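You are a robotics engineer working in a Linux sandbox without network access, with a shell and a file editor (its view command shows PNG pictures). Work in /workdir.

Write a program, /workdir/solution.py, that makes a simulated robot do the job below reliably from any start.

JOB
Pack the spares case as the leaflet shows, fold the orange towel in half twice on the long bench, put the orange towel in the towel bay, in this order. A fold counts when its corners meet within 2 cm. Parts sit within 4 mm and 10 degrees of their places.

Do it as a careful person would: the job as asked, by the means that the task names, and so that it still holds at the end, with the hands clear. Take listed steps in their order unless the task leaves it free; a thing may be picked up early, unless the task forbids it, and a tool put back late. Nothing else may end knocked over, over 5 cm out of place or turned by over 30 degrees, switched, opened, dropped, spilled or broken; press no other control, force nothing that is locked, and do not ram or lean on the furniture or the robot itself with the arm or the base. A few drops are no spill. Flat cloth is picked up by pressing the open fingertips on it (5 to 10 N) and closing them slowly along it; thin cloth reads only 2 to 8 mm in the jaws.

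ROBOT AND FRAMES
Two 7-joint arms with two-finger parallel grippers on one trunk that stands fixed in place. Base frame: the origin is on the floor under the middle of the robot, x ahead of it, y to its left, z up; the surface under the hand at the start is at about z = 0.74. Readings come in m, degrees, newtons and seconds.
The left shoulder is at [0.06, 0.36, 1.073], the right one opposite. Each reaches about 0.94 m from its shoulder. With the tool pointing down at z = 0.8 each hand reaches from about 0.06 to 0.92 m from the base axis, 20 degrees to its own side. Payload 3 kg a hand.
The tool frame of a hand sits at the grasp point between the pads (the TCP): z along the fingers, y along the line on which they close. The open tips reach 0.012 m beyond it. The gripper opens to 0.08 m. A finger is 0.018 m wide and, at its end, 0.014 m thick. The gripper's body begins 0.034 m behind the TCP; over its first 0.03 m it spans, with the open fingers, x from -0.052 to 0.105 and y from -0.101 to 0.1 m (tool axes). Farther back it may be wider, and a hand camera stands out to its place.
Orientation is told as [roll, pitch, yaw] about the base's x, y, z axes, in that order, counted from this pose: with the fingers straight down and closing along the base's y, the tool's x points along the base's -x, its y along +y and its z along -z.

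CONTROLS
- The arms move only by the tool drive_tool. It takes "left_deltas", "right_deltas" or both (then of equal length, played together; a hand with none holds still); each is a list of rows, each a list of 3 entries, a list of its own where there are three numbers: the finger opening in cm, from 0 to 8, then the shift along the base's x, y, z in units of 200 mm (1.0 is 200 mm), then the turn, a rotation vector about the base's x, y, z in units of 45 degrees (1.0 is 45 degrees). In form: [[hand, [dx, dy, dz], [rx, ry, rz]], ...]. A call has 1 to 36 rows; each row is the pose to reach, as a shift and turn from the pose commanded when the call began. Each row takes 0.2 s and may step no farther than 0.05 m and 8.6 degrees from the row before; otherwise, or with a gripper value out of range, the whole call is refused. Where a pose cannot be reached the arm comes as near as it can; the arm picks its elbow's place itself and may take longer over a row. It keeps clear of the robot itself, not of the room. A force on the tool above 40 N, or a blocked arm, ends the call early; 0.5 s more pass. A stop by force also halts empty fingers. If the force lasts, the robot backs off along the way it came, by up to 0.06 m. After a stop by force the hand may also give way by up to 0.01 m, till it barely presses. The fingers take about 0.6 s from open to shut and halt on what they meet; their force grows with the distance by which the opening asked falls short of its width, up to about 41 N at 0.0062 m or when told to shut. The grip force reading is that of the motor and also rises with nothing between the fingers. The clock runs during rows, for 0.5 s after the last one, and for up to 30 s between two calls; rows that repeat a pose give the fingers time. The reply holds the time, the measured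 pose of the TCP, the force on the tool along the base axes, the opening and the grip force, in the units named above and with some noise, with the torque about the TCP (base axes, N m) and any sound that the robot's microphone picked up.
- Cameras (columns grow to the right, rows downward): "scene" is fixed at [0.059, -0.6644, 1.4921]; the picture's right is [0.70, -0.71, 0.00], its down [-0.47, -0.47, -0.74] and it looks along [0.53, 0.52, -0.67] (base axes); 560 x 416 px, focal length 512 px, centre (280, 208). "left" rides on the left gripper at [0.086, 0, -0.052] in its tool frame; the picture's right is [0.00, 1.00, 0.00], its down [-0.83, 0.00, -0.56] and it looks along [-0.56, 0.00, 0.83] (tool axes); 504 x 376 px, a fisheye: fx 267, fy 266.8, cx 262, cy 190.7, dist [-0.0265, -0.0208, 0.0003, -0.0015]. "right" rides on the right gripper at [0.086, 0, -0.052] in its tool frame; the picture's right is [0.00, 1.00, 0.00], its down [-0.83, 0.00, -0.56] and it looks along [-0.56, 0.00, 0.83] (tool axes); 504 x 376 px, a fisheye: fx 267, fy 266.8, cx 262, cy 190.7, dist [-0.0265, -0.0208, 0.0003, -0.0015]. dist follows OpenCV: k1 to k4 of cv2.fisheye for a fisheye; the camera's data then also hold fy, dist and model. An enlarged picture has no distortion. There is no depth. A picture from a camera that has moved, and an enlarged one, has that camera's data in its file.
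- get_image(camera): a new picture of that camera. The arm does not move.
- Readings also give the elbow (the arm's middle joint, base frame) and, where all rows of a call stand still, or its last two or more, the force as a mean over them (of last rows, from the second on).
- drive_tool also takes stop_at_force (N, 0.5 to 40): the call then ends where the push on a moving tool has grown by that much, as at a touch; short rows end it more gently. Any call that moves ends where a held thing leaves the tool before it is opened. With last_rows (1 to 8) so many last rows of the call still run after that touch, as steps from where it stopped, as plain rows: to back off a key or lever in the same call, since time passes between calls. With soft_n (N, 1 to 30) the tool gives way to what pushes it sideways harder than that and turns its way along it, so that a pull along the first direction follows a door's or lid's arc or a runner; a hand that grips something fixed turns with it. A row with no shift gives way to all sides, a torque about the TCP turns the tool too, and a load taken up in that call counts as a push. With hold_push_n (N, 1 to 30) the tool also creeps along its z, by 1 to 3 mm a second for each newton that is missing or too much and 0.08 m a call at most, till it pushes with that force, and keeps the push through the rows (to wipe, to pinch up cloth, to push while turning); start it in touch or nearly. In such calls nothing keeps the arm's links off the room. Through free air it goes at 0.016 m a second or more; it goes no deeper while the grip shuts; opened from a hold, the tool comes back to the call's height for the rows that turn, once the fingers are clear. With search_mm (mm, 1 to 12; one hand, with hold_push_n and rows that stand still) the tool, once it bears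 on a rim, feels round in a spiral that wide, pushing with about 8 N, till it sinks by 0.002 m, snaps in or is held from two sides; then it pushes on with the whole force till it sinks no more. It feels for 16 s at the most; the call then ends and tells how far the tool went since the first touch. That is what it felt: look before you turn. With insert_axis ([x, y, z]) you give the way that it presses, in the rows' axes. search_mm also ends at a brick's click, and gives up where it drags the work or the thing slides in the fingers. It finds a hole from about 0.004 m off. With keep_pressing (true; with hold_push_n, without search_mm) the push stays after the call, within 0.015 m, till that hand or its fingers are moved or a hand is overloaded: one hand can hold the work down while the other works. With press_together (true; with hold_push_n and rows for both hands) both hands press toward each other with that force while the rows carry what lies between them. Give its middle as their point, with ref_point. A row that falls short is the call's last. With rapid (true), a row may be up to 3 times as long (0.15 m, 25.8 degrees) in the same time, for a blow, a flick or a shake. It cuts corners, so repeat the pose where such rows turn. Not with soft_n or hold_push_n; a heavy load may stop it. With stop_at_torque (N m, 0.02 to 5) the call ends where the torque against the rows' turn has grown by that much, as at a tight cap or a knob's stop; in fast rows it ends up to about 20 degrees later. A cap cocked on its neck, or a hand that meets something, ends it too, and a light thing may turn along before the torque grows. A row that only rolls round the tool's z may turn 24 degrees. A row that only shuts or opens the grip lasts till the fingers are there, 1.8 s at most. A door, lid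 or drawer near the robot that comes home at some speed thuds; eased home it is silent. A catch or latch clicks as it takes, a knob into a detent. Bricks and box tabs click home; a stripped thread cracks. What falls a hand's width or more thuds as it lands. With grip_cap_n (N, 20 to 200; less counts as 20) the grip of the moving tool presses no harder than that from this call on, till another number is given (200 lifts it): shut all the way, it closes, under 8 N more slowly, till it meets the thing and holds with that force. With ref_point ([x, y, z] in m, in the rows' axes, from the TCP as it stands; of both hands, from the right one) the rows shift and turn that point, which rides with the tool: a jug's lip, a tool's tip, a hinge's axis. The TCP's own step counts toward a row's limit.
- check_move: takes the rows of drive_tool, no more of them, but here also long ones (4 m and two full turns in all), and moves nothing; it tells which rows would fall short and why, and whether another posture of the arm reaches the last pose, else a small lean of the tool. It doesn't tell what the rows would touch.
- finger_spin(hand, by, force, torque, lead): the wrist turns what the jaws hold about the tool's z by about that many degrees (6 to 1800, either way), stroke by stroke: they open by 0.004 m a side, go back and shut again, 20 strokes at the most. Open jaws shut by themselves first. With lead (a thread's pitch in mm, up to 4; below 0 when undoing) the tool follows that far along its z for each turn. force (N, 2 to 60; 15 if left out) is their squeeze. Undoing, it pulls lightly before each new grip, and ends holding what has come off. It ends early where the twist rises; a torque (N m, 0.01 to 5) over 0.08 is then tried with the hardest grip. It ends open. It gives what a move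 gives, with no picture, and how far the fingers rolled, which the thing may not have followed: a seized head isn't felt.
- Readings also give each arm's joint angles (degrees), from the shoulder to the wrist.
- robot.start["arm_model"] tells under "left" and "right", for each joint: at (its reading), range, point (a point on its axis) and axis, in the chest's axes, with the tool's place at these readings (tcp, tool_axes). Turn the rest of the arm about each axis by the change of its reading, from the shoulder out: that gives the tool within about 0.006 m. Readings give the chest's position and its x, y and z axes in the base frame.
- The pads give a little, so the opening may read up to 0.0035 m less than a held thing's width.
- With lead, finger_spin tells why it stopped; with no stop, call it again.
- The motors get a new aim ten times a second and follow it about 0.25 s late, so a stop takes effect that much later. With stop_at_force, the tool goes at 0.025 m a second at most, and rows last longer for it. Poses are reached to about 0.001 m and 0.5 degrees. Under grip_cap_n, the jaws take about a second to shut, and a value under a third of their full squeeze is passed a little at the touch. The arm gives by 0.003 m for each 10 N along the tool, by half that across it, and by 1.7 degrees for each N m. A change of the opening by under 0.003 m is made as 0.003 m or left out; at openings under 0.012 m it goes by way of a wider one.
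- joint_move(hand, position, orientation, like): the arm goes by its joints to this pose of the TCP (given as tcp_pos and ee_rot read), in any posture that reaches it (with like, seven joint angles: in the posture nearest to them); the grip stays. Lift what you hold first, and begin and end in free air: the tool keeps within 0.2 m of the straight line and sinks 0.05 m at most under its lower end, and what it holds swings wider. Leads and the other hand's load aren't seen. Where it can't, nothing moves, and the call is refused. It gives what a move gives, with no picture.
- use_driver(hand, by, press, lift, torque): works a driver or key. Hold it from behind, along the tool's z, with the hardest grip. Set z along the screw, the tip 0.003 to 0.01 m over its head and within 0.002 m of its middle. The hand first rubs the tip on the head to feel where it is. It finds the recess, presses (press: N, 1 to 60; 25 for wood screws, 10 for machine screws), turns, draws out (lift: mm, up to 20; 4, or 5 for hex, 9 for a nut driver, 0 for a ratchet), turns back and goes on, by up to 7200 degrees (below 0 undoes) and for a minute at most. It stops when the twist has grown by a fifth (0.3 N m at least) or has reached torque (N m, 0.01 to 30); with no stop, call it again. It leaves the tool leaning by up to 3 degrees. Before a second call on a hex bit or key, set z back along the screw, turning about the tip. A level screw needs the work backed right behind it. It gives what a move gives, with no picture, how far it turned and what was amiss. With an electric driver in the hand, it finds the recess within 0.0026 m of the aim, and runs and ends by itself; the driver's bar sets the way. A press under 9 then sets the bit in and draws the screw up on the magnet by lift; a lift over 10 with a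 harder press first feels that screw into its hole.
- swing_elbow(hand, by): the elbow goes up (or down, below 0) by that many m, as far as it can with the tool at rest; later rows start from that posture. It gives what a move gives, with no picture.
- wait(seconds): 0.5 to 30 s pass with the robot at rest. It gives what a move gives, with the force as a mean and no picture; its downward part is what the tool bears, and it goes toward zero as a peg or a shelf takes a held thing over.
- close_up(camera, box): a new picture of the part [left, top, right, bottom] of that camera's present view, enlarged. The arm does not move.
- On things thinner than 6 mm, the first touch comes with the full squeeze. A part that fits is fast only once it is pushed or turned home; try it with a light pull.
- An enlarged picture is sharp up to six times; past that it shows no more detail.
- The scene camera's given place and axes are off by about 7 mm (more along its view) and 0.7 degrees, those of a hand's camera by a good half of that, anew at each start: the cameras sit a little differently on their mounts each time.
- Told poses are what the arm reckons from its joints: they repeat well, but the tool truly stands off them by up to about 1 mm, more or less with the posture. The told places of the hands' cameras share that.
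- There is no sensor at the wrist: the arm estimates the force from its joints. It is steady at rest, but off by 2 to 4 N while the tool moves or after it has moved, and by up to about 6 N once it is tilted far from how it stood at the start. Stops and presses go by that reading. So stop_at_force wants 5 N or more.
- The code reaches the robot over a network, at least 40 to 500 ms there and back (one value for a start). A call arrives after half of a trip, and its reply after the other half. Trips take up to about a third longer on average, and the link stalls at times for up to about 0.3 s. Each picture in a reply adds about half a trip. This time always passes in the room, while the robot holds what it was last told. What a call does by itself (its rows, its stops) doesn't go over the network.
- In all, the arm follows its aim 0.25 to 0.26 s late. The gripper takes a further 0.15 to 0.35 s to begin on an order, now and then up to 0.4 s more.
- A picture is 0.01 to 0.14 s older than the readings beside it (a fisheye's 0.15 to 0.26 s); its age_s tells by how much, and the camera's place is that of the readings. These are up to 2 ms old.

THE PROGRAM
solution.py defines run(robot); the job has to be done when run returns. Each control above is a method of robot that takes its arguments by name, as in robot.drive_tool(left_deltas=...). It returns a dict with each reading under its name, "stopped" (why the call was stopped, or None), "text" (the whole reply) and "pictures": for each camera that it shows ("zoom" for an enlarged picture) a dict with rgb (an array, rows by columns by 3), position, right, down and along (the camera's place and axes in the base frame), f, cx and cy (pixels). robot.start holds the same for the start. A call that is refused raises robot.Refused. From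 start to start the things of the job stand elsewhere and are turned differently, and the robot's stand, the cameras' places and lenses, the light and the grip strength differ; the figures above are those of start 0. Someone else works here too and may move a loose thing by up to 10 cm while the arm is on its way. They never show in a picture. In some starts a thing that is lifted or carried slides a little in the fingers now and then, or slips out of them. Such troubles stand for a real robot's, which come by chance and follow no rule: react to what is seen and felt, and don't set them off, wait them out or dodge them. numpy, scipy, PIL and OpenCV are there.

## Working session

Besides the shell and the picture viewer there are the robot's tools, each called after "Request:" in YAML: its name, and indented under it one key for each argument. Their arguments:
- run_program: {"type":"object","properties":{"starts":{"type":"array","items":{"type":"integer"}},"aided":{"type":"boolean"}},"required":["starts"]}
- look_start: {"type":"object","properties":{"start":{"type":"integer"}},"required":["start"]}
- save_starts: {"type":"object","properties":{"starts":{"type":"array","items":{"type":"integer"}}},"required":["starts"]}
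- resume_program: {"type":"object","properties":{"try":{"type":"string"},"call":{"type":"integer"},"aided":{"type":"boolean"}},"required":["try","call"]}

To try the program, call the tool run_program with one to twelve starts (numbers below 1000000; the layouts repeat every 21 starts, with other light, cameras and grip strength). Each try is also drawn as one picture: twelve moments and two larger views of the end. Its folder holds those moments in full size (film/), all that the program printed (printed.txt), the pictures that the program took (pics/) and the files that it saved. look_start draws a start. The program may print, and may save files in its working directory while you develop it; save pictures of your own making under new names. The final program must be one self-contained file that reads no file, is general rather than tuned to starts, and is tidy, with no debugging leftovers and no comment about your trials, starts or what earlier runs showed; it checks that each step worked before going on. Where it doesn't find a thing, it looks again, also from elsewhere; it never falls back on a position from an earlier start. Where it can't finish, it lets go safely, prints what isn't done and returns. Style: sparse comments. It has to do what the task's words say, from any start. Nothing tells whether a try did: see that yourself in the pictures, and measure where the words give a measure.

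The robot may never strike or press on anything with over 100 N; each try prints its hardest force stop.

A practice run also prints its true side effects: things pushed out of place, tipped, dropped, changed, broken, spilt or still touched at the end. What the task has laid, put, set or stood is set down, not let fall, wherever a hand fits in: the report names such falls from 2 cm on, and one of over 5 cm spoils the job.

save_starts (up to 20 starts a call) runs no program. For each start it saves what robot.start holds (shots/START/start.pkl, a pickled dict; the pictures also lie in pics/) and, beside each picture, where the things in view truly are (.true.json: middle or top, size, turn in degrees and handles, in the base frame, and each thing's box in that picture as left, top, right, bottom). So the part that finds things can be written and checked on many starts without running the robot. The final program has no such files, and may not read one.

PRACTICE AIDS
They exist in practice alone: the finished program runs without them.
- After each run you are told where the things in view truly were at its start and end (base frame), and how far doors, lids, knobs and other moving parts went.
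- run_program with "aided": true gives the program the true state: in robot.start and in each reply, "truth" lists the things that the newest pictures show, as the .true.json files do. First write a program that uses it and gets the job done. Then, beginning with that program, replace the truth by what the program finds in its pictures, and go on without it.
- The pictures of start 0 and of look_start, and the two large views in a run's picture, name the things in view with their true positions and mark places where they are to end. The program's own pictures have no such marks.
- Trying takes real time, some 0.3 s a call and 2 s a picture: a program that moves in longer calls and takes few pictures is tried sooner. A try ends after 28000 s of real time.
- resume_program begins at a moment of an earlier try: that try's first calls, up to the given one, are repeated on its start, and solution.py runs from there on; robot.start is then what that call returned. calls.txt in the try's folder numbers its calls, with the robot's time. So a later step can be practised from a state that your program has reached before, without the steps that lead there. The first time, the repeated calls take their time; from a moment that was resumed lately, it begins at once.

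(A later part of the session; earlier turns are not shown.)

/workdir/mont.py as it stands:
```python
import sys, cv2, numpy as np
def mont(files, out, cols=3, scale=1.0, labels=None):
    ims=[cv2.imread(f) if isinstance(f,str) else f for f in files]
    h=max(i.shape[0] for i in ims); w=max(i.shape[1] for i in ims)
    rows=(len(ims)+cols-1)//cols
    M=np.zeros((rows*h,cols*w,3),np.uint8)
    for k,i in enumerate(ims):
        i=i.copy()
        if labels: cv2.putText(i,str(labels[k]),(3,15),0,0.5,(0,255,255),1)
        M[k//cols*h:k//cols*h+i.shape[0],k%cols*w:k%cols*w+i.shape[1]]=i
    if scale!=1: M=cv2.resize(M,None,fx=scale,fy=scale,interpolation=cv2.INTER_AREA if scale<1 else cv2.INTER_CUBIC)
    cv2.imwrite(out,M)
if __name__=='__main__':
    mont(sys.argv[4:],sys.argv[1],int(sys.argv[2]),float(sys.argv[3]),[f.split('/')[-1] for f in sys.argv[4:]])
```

Request:
run_program:
  starts: [0]
  aided: true

```text
start 0: the program ran to its end; ended at 9 s after 14 calls; force stops 0; side effects: none; picture: runs/003_start0/film.png
truly, at the start (base frame, m): yellow spares case middle [0.506, -0.4, 0.755], turned -1.0 degrees; green grease pot middle [0.593, 0.103, 0.76], turned -63.0 degrees; orange seal pot middle [0.496, 0.073, 0.755], turned -178.0 degrees; blue line spool middle [0.37, 0.164, 0.761], turned -5.0 degrees; teal defog bottle middle [0.621, 0.272, 0.782], turned 169.0 degrees; marker beacon middle [0.616, 0.227, 0.779], turned -56.0 degrees; black valve stopper middle [0.495, 0.216, 0.763], turned 56.0 degrees; brass valve insert middle [0.377, 0.246, 0.76], turned 164.0 degrees; pink mouthpiece middle [0.357, 0.077, 0.751], turned -14.0 degrees; purple torch battery middle [0.576, 0.235, 0.78], turned -88.0 degrees; inflator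 nipple middle [0.557, 0.266, 0.769], turned 177.0 degrees; orange towel middle [0.594, -0.051, 0.761], its own corners [[0.564, -0.093, 0.743], [0.515, -0.004, 0.743], [0.549, 0.007, 0.78], [0.673, -0.165, 0.743]], 29% lying open; long bench top [0.699, -0.64, 0.74], turned -90.0 degrees; towel bay top [0.508, -0.318, 0.745], turned -1.0 degrees; spares board middle [0.513, 0.195, 0.748], turned -88.0 degrees; spares leaflet middle [0.906, -0.201, 0.873], turned -89.0 degrees
truly, at the end (base frame, m): yellow spares case middle [0.506, -0.4, 0.755], turned -1.0 degrees; green grease pot middle [0.593, 0.103, 0.76], turned -63.0 degrees; orange seal pot middle [0.496, 0.073, 0.755], turned -178.0 degrees; blue line spool middle [0.37, 0.164, 0.761], turned -5.0 degrees; teal defog bottle middle [0.621, 0.272, 0.782], turned 169.0 degrees; marker beacon middle [0.616, 0.227, 0.779], turned -56.0 degrees; black valve stopper middle [0.495, 0.216, 0.763], turned 56.0 degrees; brass valve insert middle [0.377, 0.246, 0.76], turned 164.0 degrees; pink mouthpiece middle [0.357, 0.077, 0.751], turned -14.0 degrees; purple torch battery middle [0.576, 0.235, 0.78], turned -88.0 degrees; inflator nipple middle [0.557, 0.266, 0.769], turned 177.0 degrees; orange towel middle [0.594, -0.051, 0.761], its own corners [[0.564, -0.093, 0.743], [0.515, -0.004, 0.743], [0.549, 0.007, 0.78], [0.673, -0.165, 0.743]], 29% lying open; long bench top [0.699, -0.64, 0.74], turned -90.0 degrees; towel bay top [0.508, -0.318, 0.745], turned -1.0 degrees; spares board middle [0.513, 0.195, 0.748], turned -88.0 degrees
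, 'cx': 36.0, 'cy': 306.4, 'age_s': 0.159, 'rgb': (504, 504, 3)}
time_s: 7.2
left_tcp_pos: [0.45, 0.3498, 1.0499]
left_ee_rot: [0.0, 0.1, -0.1]
left_wrist_force: [-0.5, -1.3, -0.5]
left_ft_torque: [0.01, 0.0, 0.04]
left_opening: 0.0799
left_grip_force: 0.1
left_joint angles: [4.3, -26.3, -2.7, 148.7, -1.4, 57.8, 2.5]
left_elbow: [-0.0059, 0.3689, 1.3932]
right_tcp_pos: [0.5202, -0.4006, 1.0004]
right_ee_rot: [0.3, 33.8, 0.3]
right_wrist_force: [2.7, -1.6, -3.9]
right_ft_torque: [0.0, 0.54, -0.12]
right_opening: 0.0799
right_grip_force: 0.0
right_joint angles: [-2.9, 10.7, -1.2, 113.4, -2.0, 89.7, -3.7]
right_elbow: [0.199, -0.3689, 1.368]
right joints allow a turn about the tool's z of: [120.0, -210.0]
chest position: [-0.0002, -0.0003, 1.0731]
chest axes: [[1.0, -0.0001, -0.0001], [0.0001, 1.0, 0.0002], [0.0001, -0.0002, 1.0]] dict_keys(['stopped', 'text', 'time_s', 'left_tcp_pos', 'left_ee_rot', 'left_wrist_force', 'left_ft_torque', 'left_opening', 'left_grip_force', 'left_joint angles', 'left_elbow', 'right_tcp_pos', 'right_ee_rot', 'right_wrist_force', 'right_ft_torque', 'right_opening', 'right_grip_force', 'right_joint angles', 'right_elbow', "right joints allow a turn about the tool's z of", 'chest position', 'chest axes', 'truth', 'pictures']) dict_keys([])
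time_s: 9.1
left_tcp_pos: [0.4993, 0.1899, 1.0]
left_ee_rot: [0.3, 34.0, 0.2]
left_wrist_force: [-0.4, 0.5, -0.2]
left_ft_torque: [-0.06, -0.05, 0.06]
left_opening: 0.0799
left_grip_force: 0.0
left_joint angles: [11.9, 11.5, 5.6, 112.7, 8.4, 88.7, 15.1]
left_elbow: [0.199, 0.3231, 1.3659]
right_tcp_pos: [0.5203, -0.3996, 1.001]
right_ee_rot: [0.2, 33.9, 0.3]
right_wrist_force: [2.2, -1.9, -1.1]
right_ft_torque: [0.11, 0.28, -0.29]
right_opening: 0.0799
right_grip_force: 0.1
right_joint angles: [-2.9, 10.7, -1.2, 113.3, -2.0, 89.8, -3.7]
right_elbow: [0.199, -0.3689, 1.368]
left joints allow a turn about the tool's z of: [220.0, -100.0]
chest position: [-0.0006, 0.0001, 1.0731]
chest axes: [[1.0, -0.0001, 0.0003], [0.0001, 1.0, -0.0002], [-0.0003, 0.0002, 1.0]] dict_keys(['stopped', 'text', 'time_s', 'left_tcp_pos', 'left_ee_rot', 'left_wrist_force', 'left_ft_torque', 'left_opening', 'left_grip_force', 'left_joint angles', 'left_elbow', 'right_tcp_pos', 'right_ee_rot', 'right_wrist_force', 'right_ft_torque', 'right_opening', 'right_grip_force', 'right_joint angles', 'right_elbow', "left joints allow a turn about the tool's z of", 'chest position', 'chest axes', 'truth', 'pictures']) dict_keys([])
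```

```bash
cd /workdir; R=runs/003_start0; ls $R $R/pics $R/film; head -c 1500 $R/printed.txt; echo; cat $R/calls.txt; grep -n "cx" $R/printed.txt | cut -c1-300; python3 mont.py tmp/a.png 3 1 $R/pics/*.png
```

```text
runs/003_start0:
calls.txt
film
film.png
pics
printed.txt
solution.py

runs/003_start0/film:
00_0s.png
01_0s.png
02_0s.png
03_7s.png
04_7s.png
05_7s.png
06_7s.png
07_7s.png
08_7s.png
09_9s.png
10_9s.png
11_9s.png

runs/003_start0/pics:
000_left.json
000_left.png
000_right.json
000_right.png
000_scene.json
000_scene.png
003_right.json
003_right.png
004_zoom.json
004_zoom.png
005_zoom.json
005_zoom.png
006_zoom.json
006_zoom.png
007_zoom.json
007_zoom.png
008_zoom.json
008_zoom.png
011_right.json
011_right.png
012_zoom.json
012_zoom.png
014_left.json
014_left.png
015_zoom.json
015_zoom.png
/workdir/runs/003_start0 ['.link', 'solution.py', 'printed.txt', 'pics'] True 2 ['Refused', '__class__', '__delattr__', '__dict__', '__dir__', '__doc__', '__eq__', '__firstlineno__', '__format__', '__ge__', '__getattr__', '__getattribute__', '__getstate__', '__gt__', '__hash__', '__init__', '__init_subclass__', '__le__', '__lt__', '__module__', '__ne__', '__new__', '__reduce__', '__reduce_ex__', '__repr__', '__setattr__', '__sizeof__', '__static_attributes__', '__str__', '__subclasshook__', '__weakref__', '_answer', '_n', 'start']
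[{'name': 'yellow spares case', 'centre': [0.506, -0.4, 0.755], 'size': [0.196, 0.352, 0.03], 'yaw': -1.0, 'tilt': 0, 'foot_top_z': [0.74, 0.77]}, {'name': 'green grease pot', 'centre': [0.593, 0.103, 0.76], 'size': [0.039, 0.039, 0.032], 'yaw': -63.0, 'tilt': 16, 'foot_top_z': [0.738, 0.783]}, {'name': 'orange seal pot', 'centre': [0.496, 0.073, 0.755], 'size': [0.031, 0.031, 0.04], 'yaw': -178.0, 'tilt': 90, 'foot_top_z': [0.735, 0.776]}, {'name': 'blue line spool', 'centre': [0.37, 0.164, 0.761], 'size': [0.041, 0.041, 0.026], 'yaw': -5.0, 'tilt': 0, 'foot_top_z': [0.748, 0.774]}, {'name': 'teal defog bottle', 'centre': [0.621, 0.272, 0.782], 'size': [0.027, 0.027, 0.069], 'yaw': 169.0, 'tilt': 0, 'foot_top_z': [0.748, 0.817]}, {'name': 'marker beacon', 'centre': [0.616, 0.227, 0.779], 'size': [0.022, 0.022, 0.062], 'yaw': -56.0, 'tilt': 0, 'foot_top_z': [0.748, 0.81]}, {'name': 'black valve stopper', 'centre': [0.495, 0.216, 0.763], 'size': [0.0
1 2.0 s drive_tool
2 3.9 s drive_tool
3 4.0 s get_image
4 4.2 s close_up
5 4.3 s close_up
6 4.4 s close_up
7 4.5 s close_up
8 4.7 s close_up
9 7.2 s drive_tool
10 7.3 s get_image
11 7.4 s close_up
12 9.1 s drive_tool
13 9.1 s get_image
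14 9.3 s close_up
44:{'position': array([ 0.5984, -0.1987,  1.0303]), 'right': array([ 3.7e-03,  1.0e+00, -7.0e-04]), 'down': array([ 0.5098, -0.0012,  0.8603]), 'along': array([ 0.8603, -0.0035, -0.5098]), 'f': 330.0, 'cx': 268.7, 'cy': 375.0, 'age_s': 0.171, 'rgb': (504, 504, 3)}
45:{'position': array([ 0.5984, -0.1987,  1.0302]), 'right': array([ 3.6e-03,  1.0e+00, -7.0e-04]), 'down': array([ 0.5098, -0.0012,  0.8603]), 'along': array([ 0.8603, -0.0034, -0.5098]), 'f': 624.4, 'cx': 508.6, 'cy': 610.1, 'age_s': 0.168, 'rgb': (504, 504, 3)}
46:{'position': array([ 0.5984, -0.1987,  1.0302]), 'right': array([ 3.5e-03,  1.0e+00, -7.0e-04]), 'down': array([ 0.5098, -0.0011,  0.8603]), 'along': array([ 0.8603, -0.0033, -0.5098]), 'f': 658.1, 'cx': 35.1, 'cy': 618.2, 'age_s': 0.165, 'rgb': (504, 504, 3)}
47:{'position': array([ 0.5984, -0.1987,  1.0302]), 'right': array([ 3.4e-03,  1.0e+00, -7.0e-04]), 'down': array([ 0.5098, -0.0011,  0.8603]), 'along': array([ 0.8603, -0.0033, -0.5098]), 'f': 760.4, 'cx': 509.6, 'cy': 306.0, 'age_s': 0.162, 'rgb': (504, 504, 3)}
48:{'position': array([ 0.5984, -0.1987,  1.0301]), 'right': array([ 3.4e-03,  1.0e+00, -7.0e-04]), 'down': array([ 0.5098, -0.0011,  0.8603]), 'along': array([ 0.8603, -0.0033, -0.5098]), 'f': 789.1, 'cx': 36.0, 'cy': 306.4, 'age_s': 0.159, 'rgb': (504, 504, 3)}
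```

View /workdir/tmp/a.png

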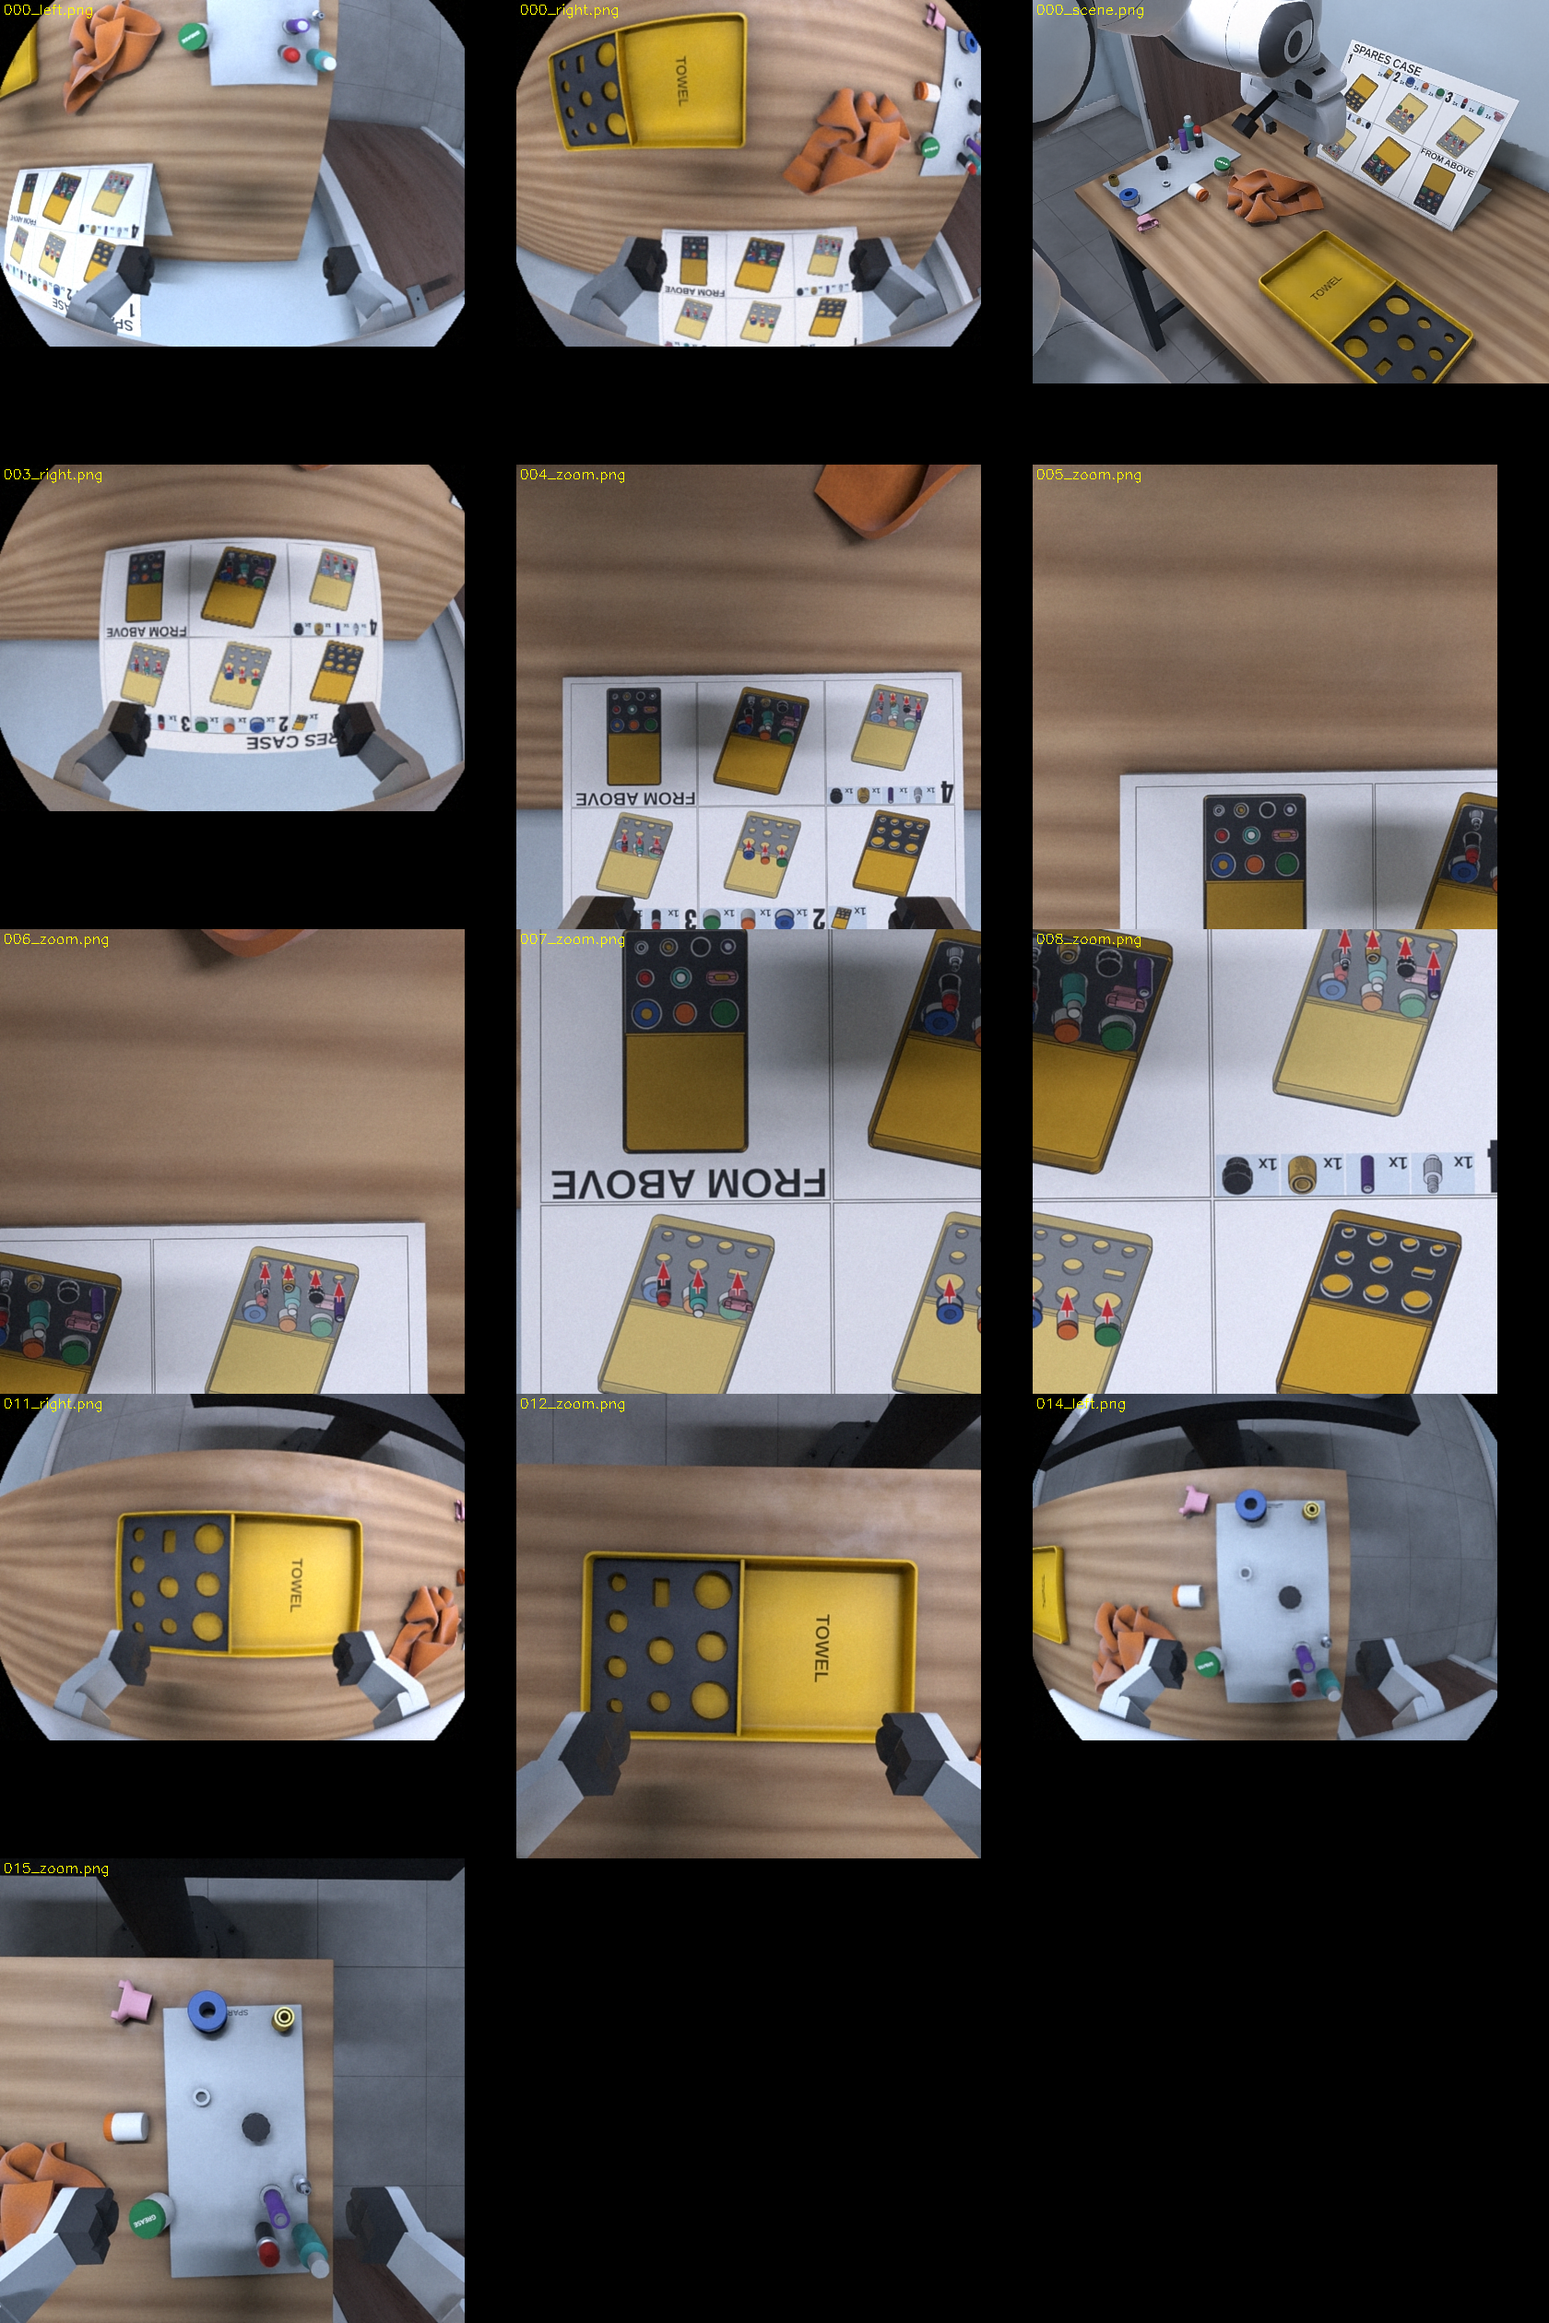

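```bash
cd /workdir; cat > devlib.py <<'E'
import numpy as np, cv2, os, pickle, sys, json, time
from scipy.spatial.transform import Rotation as Rot
R0=np.diag([-1.,1,-1])
def rmat(e): return Rot.from_euler('xyz',e,degrees=True).as_matrix()@R0
def project(c,P):
    P=np.atleast_2d(P)-np.array(c['position']); x=P@c['right']; y=P@c['down']; z=P@c['along']
    if c.get('model')=='fisheye':
        r=np.hypot(x,y)+1e-12; t=np.arctan2(r,z); k=c['dist']; td=t*(1+k[0]*t**2+k[1]*t**4+k[2]*t**6+k[3]*t**8)
        return np.c_[c['cx']+c['f']*td*x/r,c['cy']+c['fy']*td*y/r]
    return np.c_[c['cx']+c['f']*x/z,c['cy']+c['f']*y/z]
class D:
    def __init__(s,robot):
        s.r=robot; s.s=robot.start; s.T={}; s.upd(s.s); s.f=open('log.txt','w')
    def log(s,*a): print(*a,file=s.f,flush=True)
    def upd(s,r):
        if 'left_tcp_pos' in r: s.s=r
        for t in r.get('truth') or []: s.T[t['name']]=t
        return r
    def move(s,h,p,e,g=8,**kw):
        p0=np.array(s.s[h+'_tcp_pos']); Ra=rmat(s.s[h+'_ee_rot']); R=rmat(e) if np.shape(e)==(3,) else e
        d=np.array(p)-p0; rv=Rot.from_matrix(R@Ra.T).as_rotvec(degrees=True)
        n=int(max(np.linalg.norm(d)/0.045,np.linalg.norm(rv)/8,1))+1
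        rows=[[g,list(d*k/n/0.2),list(rv*k/n/45)] for k in range(1,n+1)]
        r=s.upd(s.r.drive_tool(**{h+'_deltas':rows},**kw))
        s.log('move',h,np.round(p,4),'->',r[h+'_tcp_pos'],r[h+'_ee_rot'],r[h+'_wrist_force'],r[h+'_opening'],r[h+'_grip_force'],r['stopped'],r['time_s'])
        return r
    def zoom(s,cam,P,half):
        c=s.upd(s.r.get_image(camera=cam))['pictures'][cam] if not isinstance(P,tuple) else None
        u,v=project(c,P)[0]
        return s.upd(s.r.close_up(camera=cam,box=[int(u-half),int(v-half),int(u+half),int(v+half)]))['pictures']['zoom']
E
cat > solution.py <<'E'
import sys; sys.path.insert(0,'/workdir')
from devlib import *
def run(robot):
    d=D(robot)
    d.move('left',[0.45,0.35,1.05],[0,0,0])
    d.move('right',[0.70,-0.2,1.02],[0,-25,0])
    c=robot.get_image(camera='right')['pictures']['right']
    for u,v,h in [(155,135,50),(260,135,50),(365,125,50),(155,225,50),(260,228,50),(365,225,50),(365,178,50),(235,282,55)]:
        robot.close_up(camera='right',box=[u-h,v-h,u+h,v+h])
    d.move('right',[0.5,-0.4,1.05],[0,0,0])
E
```

```text
(no output)
```

Request:
run_program:
  starts: [0]
  aided: true

```text
start 0: the program ran to its end; ended at 7 s after 12 calls; force stops 0; side effects: none; picture: runs/004_start0/film.png
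truly, at the start (base frame, m): yellow spares case middle [0.506, -0.4, 0.755], turned -1.0 degrees; green grease pot middle [0.593, 0.103, 0.76], turned -63.0 degrees; orange seal pot middle [0.496, 0.073, 0.755], turned -178.0 degrees; blue line spool middle [0.37, 0.164, 0.761], turned -5.0 degrees; teal defog bottle middle [0.621, 0.272, 0.782], turned 169.0 degrees; marker beacon middle [0.616, 0.227, 0.779], turned -56.0 degrees; black valve stopper middle [0.495, 0.216, 0.763], turned 56.0 degrees; brass valve insert middle [0.377, 0.246, 0.76], turned 164.0 degrees; pink mouthpiece middle [0.357, 0.077, 0.751], turned -14.0 degrees; purple torch battery middle [0.576, 0.235, 0.78], turned -88.0 degrees; inflator nipple middle [0.557, 0.266, 0.769], turned 177.0 degrees; orange towel middle [0.594, -0.051, 0.761], its own corners [[0.564, -0.093, 0.743], [0.515, -0.004, 0.743], [0.549, 0.007, 0.78], [0.673, -0.165, 0.743]], 29% lying open; long bench top [0.699, -0.64, 0.74], turned -90.0 degrees; towel bay top [0.508, -0.318, 0.745], turned -1.0 degrees; spares board middle [0.513, 0.195, 0.748], turned -88.0 degrees; spares leaflet middle [0.906, -0.201, 0.873], turned -89.0 degrees
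truly, at the end (base frame, m): yellow spares case middle [0.506, -0.4, 0.755], turned -1.0 degrees; green grease pot middle [0.593, 0.103, 0.76], turned -63.0 degrees; orange seal pot middle [0.496, 0.073, 0.755], turned -178.0 degrees; blue line spool middle [0.37, 0.164, 0.761], turned -5.0 degrees; teal defog bottle middle [0.621, 0.272, 0.782], turned 169.0 degrees; marker beacon middle [0.616, 0.227, 0.779], turned -56.0 degrees; black valve stopper middle [0.495, 0.216, 0.763], turned 56.0 degrees; brass valve insert middle [0.377, 0.246, 0.76], turned 164.0 degrees; pink mouthpiece middle [0.357, 0.077, 0.751], turned -14.0 degrees; purple torch battery middle [0.576, 0.235, 0.78], turned -88.0 degrees; inflator nipple middle [0.557, 0.266, 0.769], turned 177.0 degrees; orange towel middle [0.594, -0.051, 0.761], its own corners [[0.564, -0.093, 0.743], [0.515, -0.004, 0.743], [0.549, 0.007, 0.78], [0.673, -0.165, 0.743]], 29% lying open; long bench top [0.699, -0.64, 0.74], turned -90.0 degrees; towel bay top [0.508, -0.318, 0.745], turned -1.0 degrees; spares board middle [0.513, 0.195, 0.748], turned -88.0 degrees
```

```bash
cd /workdir; python3 -c "
from mont import *; import glob
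mont([cv2.imread(f)[::-1,::-1] for f in sorted(glob.glob('runs/004_start0/pics/*zoom.png'))[::-1]],'tmp/a.png',4,0.85)"
```

```text
(no output)
```

View /workdir/tmp/a.png

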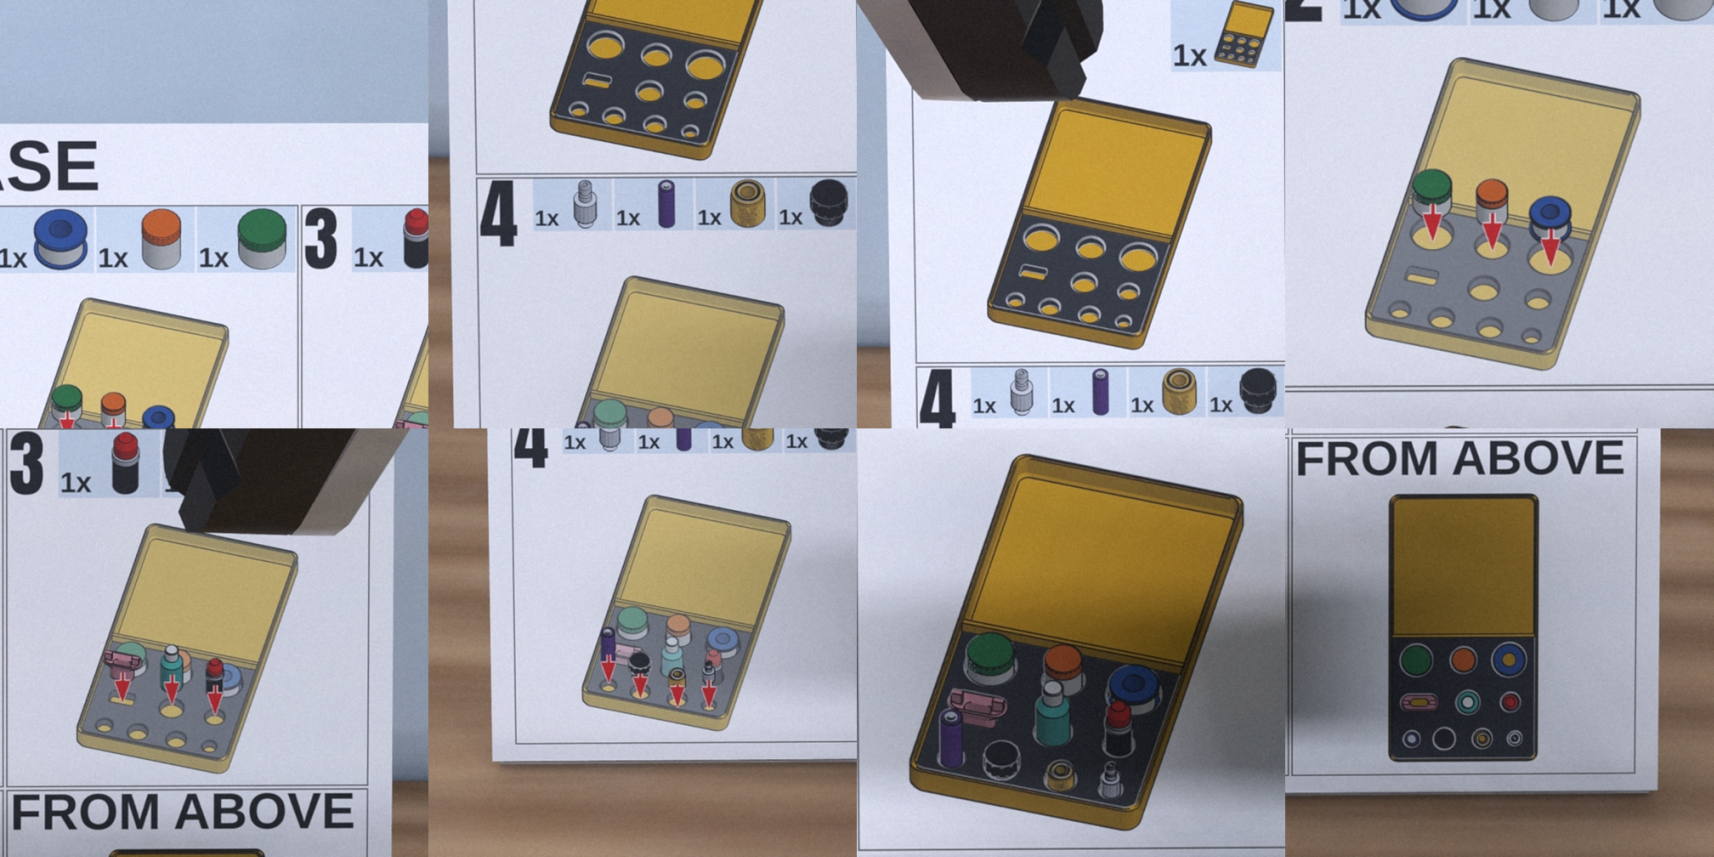

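```bash
cd /workdir; cat > solution.py <<'E'
import sys; sys.path.insert(0,'/workdir')
from devlib import *
def run(robot):
    d=D(robot); out=[]
    d.move('right',[0.45,-0.55,1.05],[0,0,0])
    d.move('left',[0.55,0.15,1.05],[0,34,0]); d.upd(robot.get_image(camera='left'))
    names=[n for n,t in d.T.items() if 'tilt' in t and 'spares' not in n]
    for n in names:
        t=d.T[n]; P=np.array(t['centre'])
        R=rmat([0,34,0]); cam=P+[0,0,0.22]
        d.move('left',cam-R@[0.086,0,-0.052],R)
        z=d.upd(robot.close_up(camera='left',box=[262-48,190-48,262+48,190+48]))['pictures']['zoom']
        out.append((n,t,z))
    pickle.dump(out,open('parts.pkl','wb'))
E
```

```text
(no output)
```

Request:
run_program:
  starts: [1,12,0]
  aided: true

```text
start 1: the program ran to its end; ended at 25 s after 23 calls; force stops 0; side effects: none; picture: runs/005_start1/film.png
truly, at the start (base frame, m): yellow spares case middle [0.591, -0.452, 0.755], turned -88.0 degrees; green grease pot middle [0.566, 0.153, 0.764], turned -1.0 degrees; orange seal pot middle [0.564, 0.021, 0.755], turned -2.0 degrees; blue line spool middle [0.392, 0.113, 0.759], turned -48.0 degrees; teal defog bottle middle [0.751, 0.107, 0.754], turned -92.0 degrees; marker beacon middle [0.425, 0.216, 0.779], turned -69.0 degrees; black valve stopper middle [0.691, 0.033, 0.754], turned -153.0 degrees; brass valve insert middle [0.678, 0.244, 0.751], turned 164.0 degrees; pink mouthpiece middle [0.554, 0.218, 0.767], turned 84.0 degrees; purple torch battery middle [0.697, 0.151, 0.78], turned -88.0 degrees; inflator nipple middle [0.545, 0.107, 0.769], turned -176.0 degrees; orange towel middle [0.641, -0.125, 0.761], its own corners [[0.598, -0.162, 0.743], [0.564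, -0.066, 0.752], [0.622, -0.03, 0.782], [0.74, -0.242, 0.743]], 37% lying open; long bench top [0.749, -0.69, 0.74], turned -90.0 degrees; towel bay top [0.673, -0.449, 0.745], turned -88.0 degrees; spares board middle [0.555, 0.14, 0.748], turned -90.0 degrees
truly, at the end (base frame, m): yellow spares case middle [0.591, -0.452, 0.755], turned -88.0 degrees; green grease pot middle [0.566, 0.153, 0.764], turned -1.0 degrees; orange seal pot middle [0.564, 0.021, 0.755], turned -2.0 degrees; blue line spool middle [0.392, 0.113, 0.759], turned -48.0 degrees; teal defog bottle middle [0.751, 0.107, 0.754], turned -92.0 degrees; marker beacon middle [0.425, 0.216, 0.779], turned -69.0 degrees; black valve stopper middle [0.691, 0.033, 0.754], turned -153.0 degrees; brass valve insert middle [0.678, 0.244, 0.751], turned 164.0 degrees; pink mouthpiece middle [0.554, 0.218, 0.767], turned 84.0 degrees; purple torch battery middle [0.697, 0.151, 0.78], turned -88.0 degrees; inflator nipple middle [0.545, 0.107, 0.769], turned -176.0 degrees; orange towel middle [0.641, -0.125, 0.761], its own corners [[0.598, -0.162, 0.743], [0.564, -0.066, 0.752], [0.622, -0.03, 0.782], [0.74, -0.242, 0.743]], 37% lying open; long bench top [0.749, -0.69, 0.74], turned -90.0 degrees; towel bay top [0.673, -0.449, 0.745], turned -88.0 degrees; spares board middle [0.555, 0.14, 0.748], turned -90.0 degrees

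start 12: the program ran to its end; ended at 18 s after 23 calls; force stops 0; side effects: none; picture: runs/005_start12/film.png
truly, at the start (base frame, m): yellow spares case middle [0.501, -0.447, 0.755], turned 16.0 degrees; green grease pot middle [0.415, 0.239, 0.761], turned -99.0 degrees; orange seal pot middle [0.331, 0.107, 0.768], turned -10.0 degrees; blue line spool middle [0.389, 0.058, 0.759], turned -19.0 degrees; teal defog bottle middle [0.383, 0.119, 0.782], turned 10.0 degrees; marker beacon middle [0.445, 0.033, 0.751], turned -175.0 degrees; black valve stopper middle [0.438, 0.139, 0.763], turned 140.0 degrees; brass valve insert middle [0.593, 0.132, 0.76], turned -153.0 degrees; pink mouthpiece middle [0.519, 0.216, 0.767], turned 2.0 degrees; purple torch battery middle [0.269, 0.164, 0.749], turned 93.0 degrees; inflator nipple middle [0.593, 0.029, 0.748], turned -176.0 degrees; orange towel middle [0.549, -0.131, 0.764], its own corners [[0.534, -0.178, 0.743], [0.465, -0.107, 0.752], [0.5, -0.048, 0.772], [0.589, -0.218, 0.748]], 26% lying open; long bench top [0.649, -0.69, 0.74], turned -90.0 degrees; towel bay top [0.479, -0.368, 0.745], turned 16.0 degrees; spares board middle [0.467, 0.145, 0.748], turned -90.0 degrees
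truly, at the end (base frame, m): yellow spares case middle [0.501, -0.447, 0.755], turned 16.0 degrees; green grease pot middle [0.415, 0.239, 0.761], turned -99.0 degrees; orange seal pot middle [0.331, 0.107, 0.768], turned -10.0 degrees; blue line spool middle [0.389, 0.058, 0.759], turned -19.0 degrees; teal defog bottle middle [0.383, 0.119, 0.782], turned 10.0 degrees; marker beacon middle [0.445, 0.033, 0.751], turned -175.0 degrees; black valve stopper middle [0.438, 0.139, 0.763], turned 140.0 degrees; brass valve insert middle [0.593, 0.132, 0.76], turned -153.0 degrees; pink mouthpiece middle [0.519, 0.216, 0.767], turned 2.0 degrees; purple torch battery middle [0.269, 0.164, 0.749], turned 93.0 degrees; inflator nipple middle [0.593, 0.029, 0.748], turned -176.0 degrees; orange towel middle [0.549, -0.131, 0.764], its own corners [[0.534, -0.178, 0.743], [0.465, -0.107, 0.752], [0.5, -0.048, 0.772], [0.589, -0.218, 0.748]], 26% lying open; long bench top [0.649, -0.69, 0.74], turned -90.0 degrees; towel bay top [0.479, -0.368, 0.745], turned 16.0 degrees; spares board middle [0.467, 0.145, 0.748], turned -90.0 degrees; spares leaflet middle [0.914, -0.269, 0.873], turned -92.0 degrees

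start 0: the program ran to its end; ended at 20 s after 23 calls; force stops 0; side effects: none; picture: runs/005_start0/film.png
truly, at the start (base frame, m): yellow spares case middle [0.506, -0.4, 0.755], turned -1.0 degrees; green grease pot middle [0.593, 0.103, 0.76], turned -63.0 degrees; orange seal pot middle [0.496, 0.073, 0.755], turned -178.0 degrees; blue line spool middle [0.37, 0.164, 0.761], turned -5.0 degrees; teal defog bottle middle [0.621, 0.272, 0.782], turned 169.0 degrees; marker beacon middle [0.616, 0.227, 0.779], turned -56.0 degrees; black valve stopper middle [0.495, 0.216, 0.763], turned 56.0 degrees; brass valve insert middle [0.377, 0.246, 0.76], turned 164.0 degrees; pink mouthpiece middle [0.357, 0.077, 0.751], turned -14.0 degrees; purple torch battery middle [0.576, 0.235, 0.78], turned -88.0 degrees; inflator nipple middle [0.557, 0.266, 0.769], turned 177.0 degrees; orange towel middle [0.594, -0.051, 0.761], its own corners [[0.564, -0.093, 0.743], [0.515, -0.004, 0.743], [0.549, 0.007, 0.78], [0.673, -0.165, 0.743]], 29% lying open; long bench top [0.699, -0.64, 0.74], turned -90.0 degrees; towel bay top [0.508, -0.318, 0.745], turned -1.0 degrees; spares board middle [0.513, 0.195, 0.748], turned -88.0 degrees; spares leaflet middle [0.906, -0.201, 0.873], turned -89.0 degrees
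truly, at the end (base frame, m): yellow spares case middle [0.506, -0.4, 0.755], turned -1.0 degrees; green grease pot middle [0.593, 0.103, 0.76], turned -63.0 degrees; orange seal pot middle [0.496, 0.073, 0.755], turned -178.0 degrees; blue line spool middle [0.37, 0.164, 0.761], turned -5.0 degrees; teal defog bottle middle [0.621, 0.272, 0.782], turned 169.0 degrees; marker beacon middle [0.616, 0.227, 0.779], turned -56.0 degrees; black valve stopper middle [0.495, 0.216, 0.763], turned 56.0 degrees; brass valve insert middle [0.377, 0.246, 0.76], turned 164.0 degrees; pink mouthpiece middle [0.357, 0.077, 0.751], turned -14.0 degrees; purple torch battery middle [0.576, 0.235, 0.78], turned -88.0 degrees; inflator nipple middle [0.557, 0.266, 0.769], turned 177.0 degrees; orange towel middle [0.594, -0.051, 0.761], its own corners [[0.564, -0.093, 0.743], [0.515, -0.004, 0.743], [0.549, 0.007, 0.78], [0.673, -0.165, 0.743]], 29% lying open; long bench top [0.699, -0.64, 0.74], turned -90.0 degrees; towel bay top [0.508, -0.318, 0.745], turned -1.0 degrees; spares board middle [0.513, 0.195, 0.748], turned -88.0 degrees
```

```bash
cd /workdir; python3 -c "
from mont import *; import pickle
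ims=[];L=[]
A={s:{n:(t,z) for n,t,z in pickle.load(open(f'runs/005_start{s}/parts.pkl','rb'))} for s in (1,12,0)}
for s in (1,12,0):
  for n in sorted(A[1]):
    t,z=A[s][n]; ims.append(cv2.resize(z['rgb'][:,:,::-1],(250,250),interpolation=cv2.INTER_AREA)); L.append(n.split()[-1]+' %d %d'%(t['tilt'],t['yaw']))
print(z['f'],z['rgb'].shape)
mont(ims,'tmp/a.png',6,1,L)"
```

```text
1367.2 (504, 504, 3)
```

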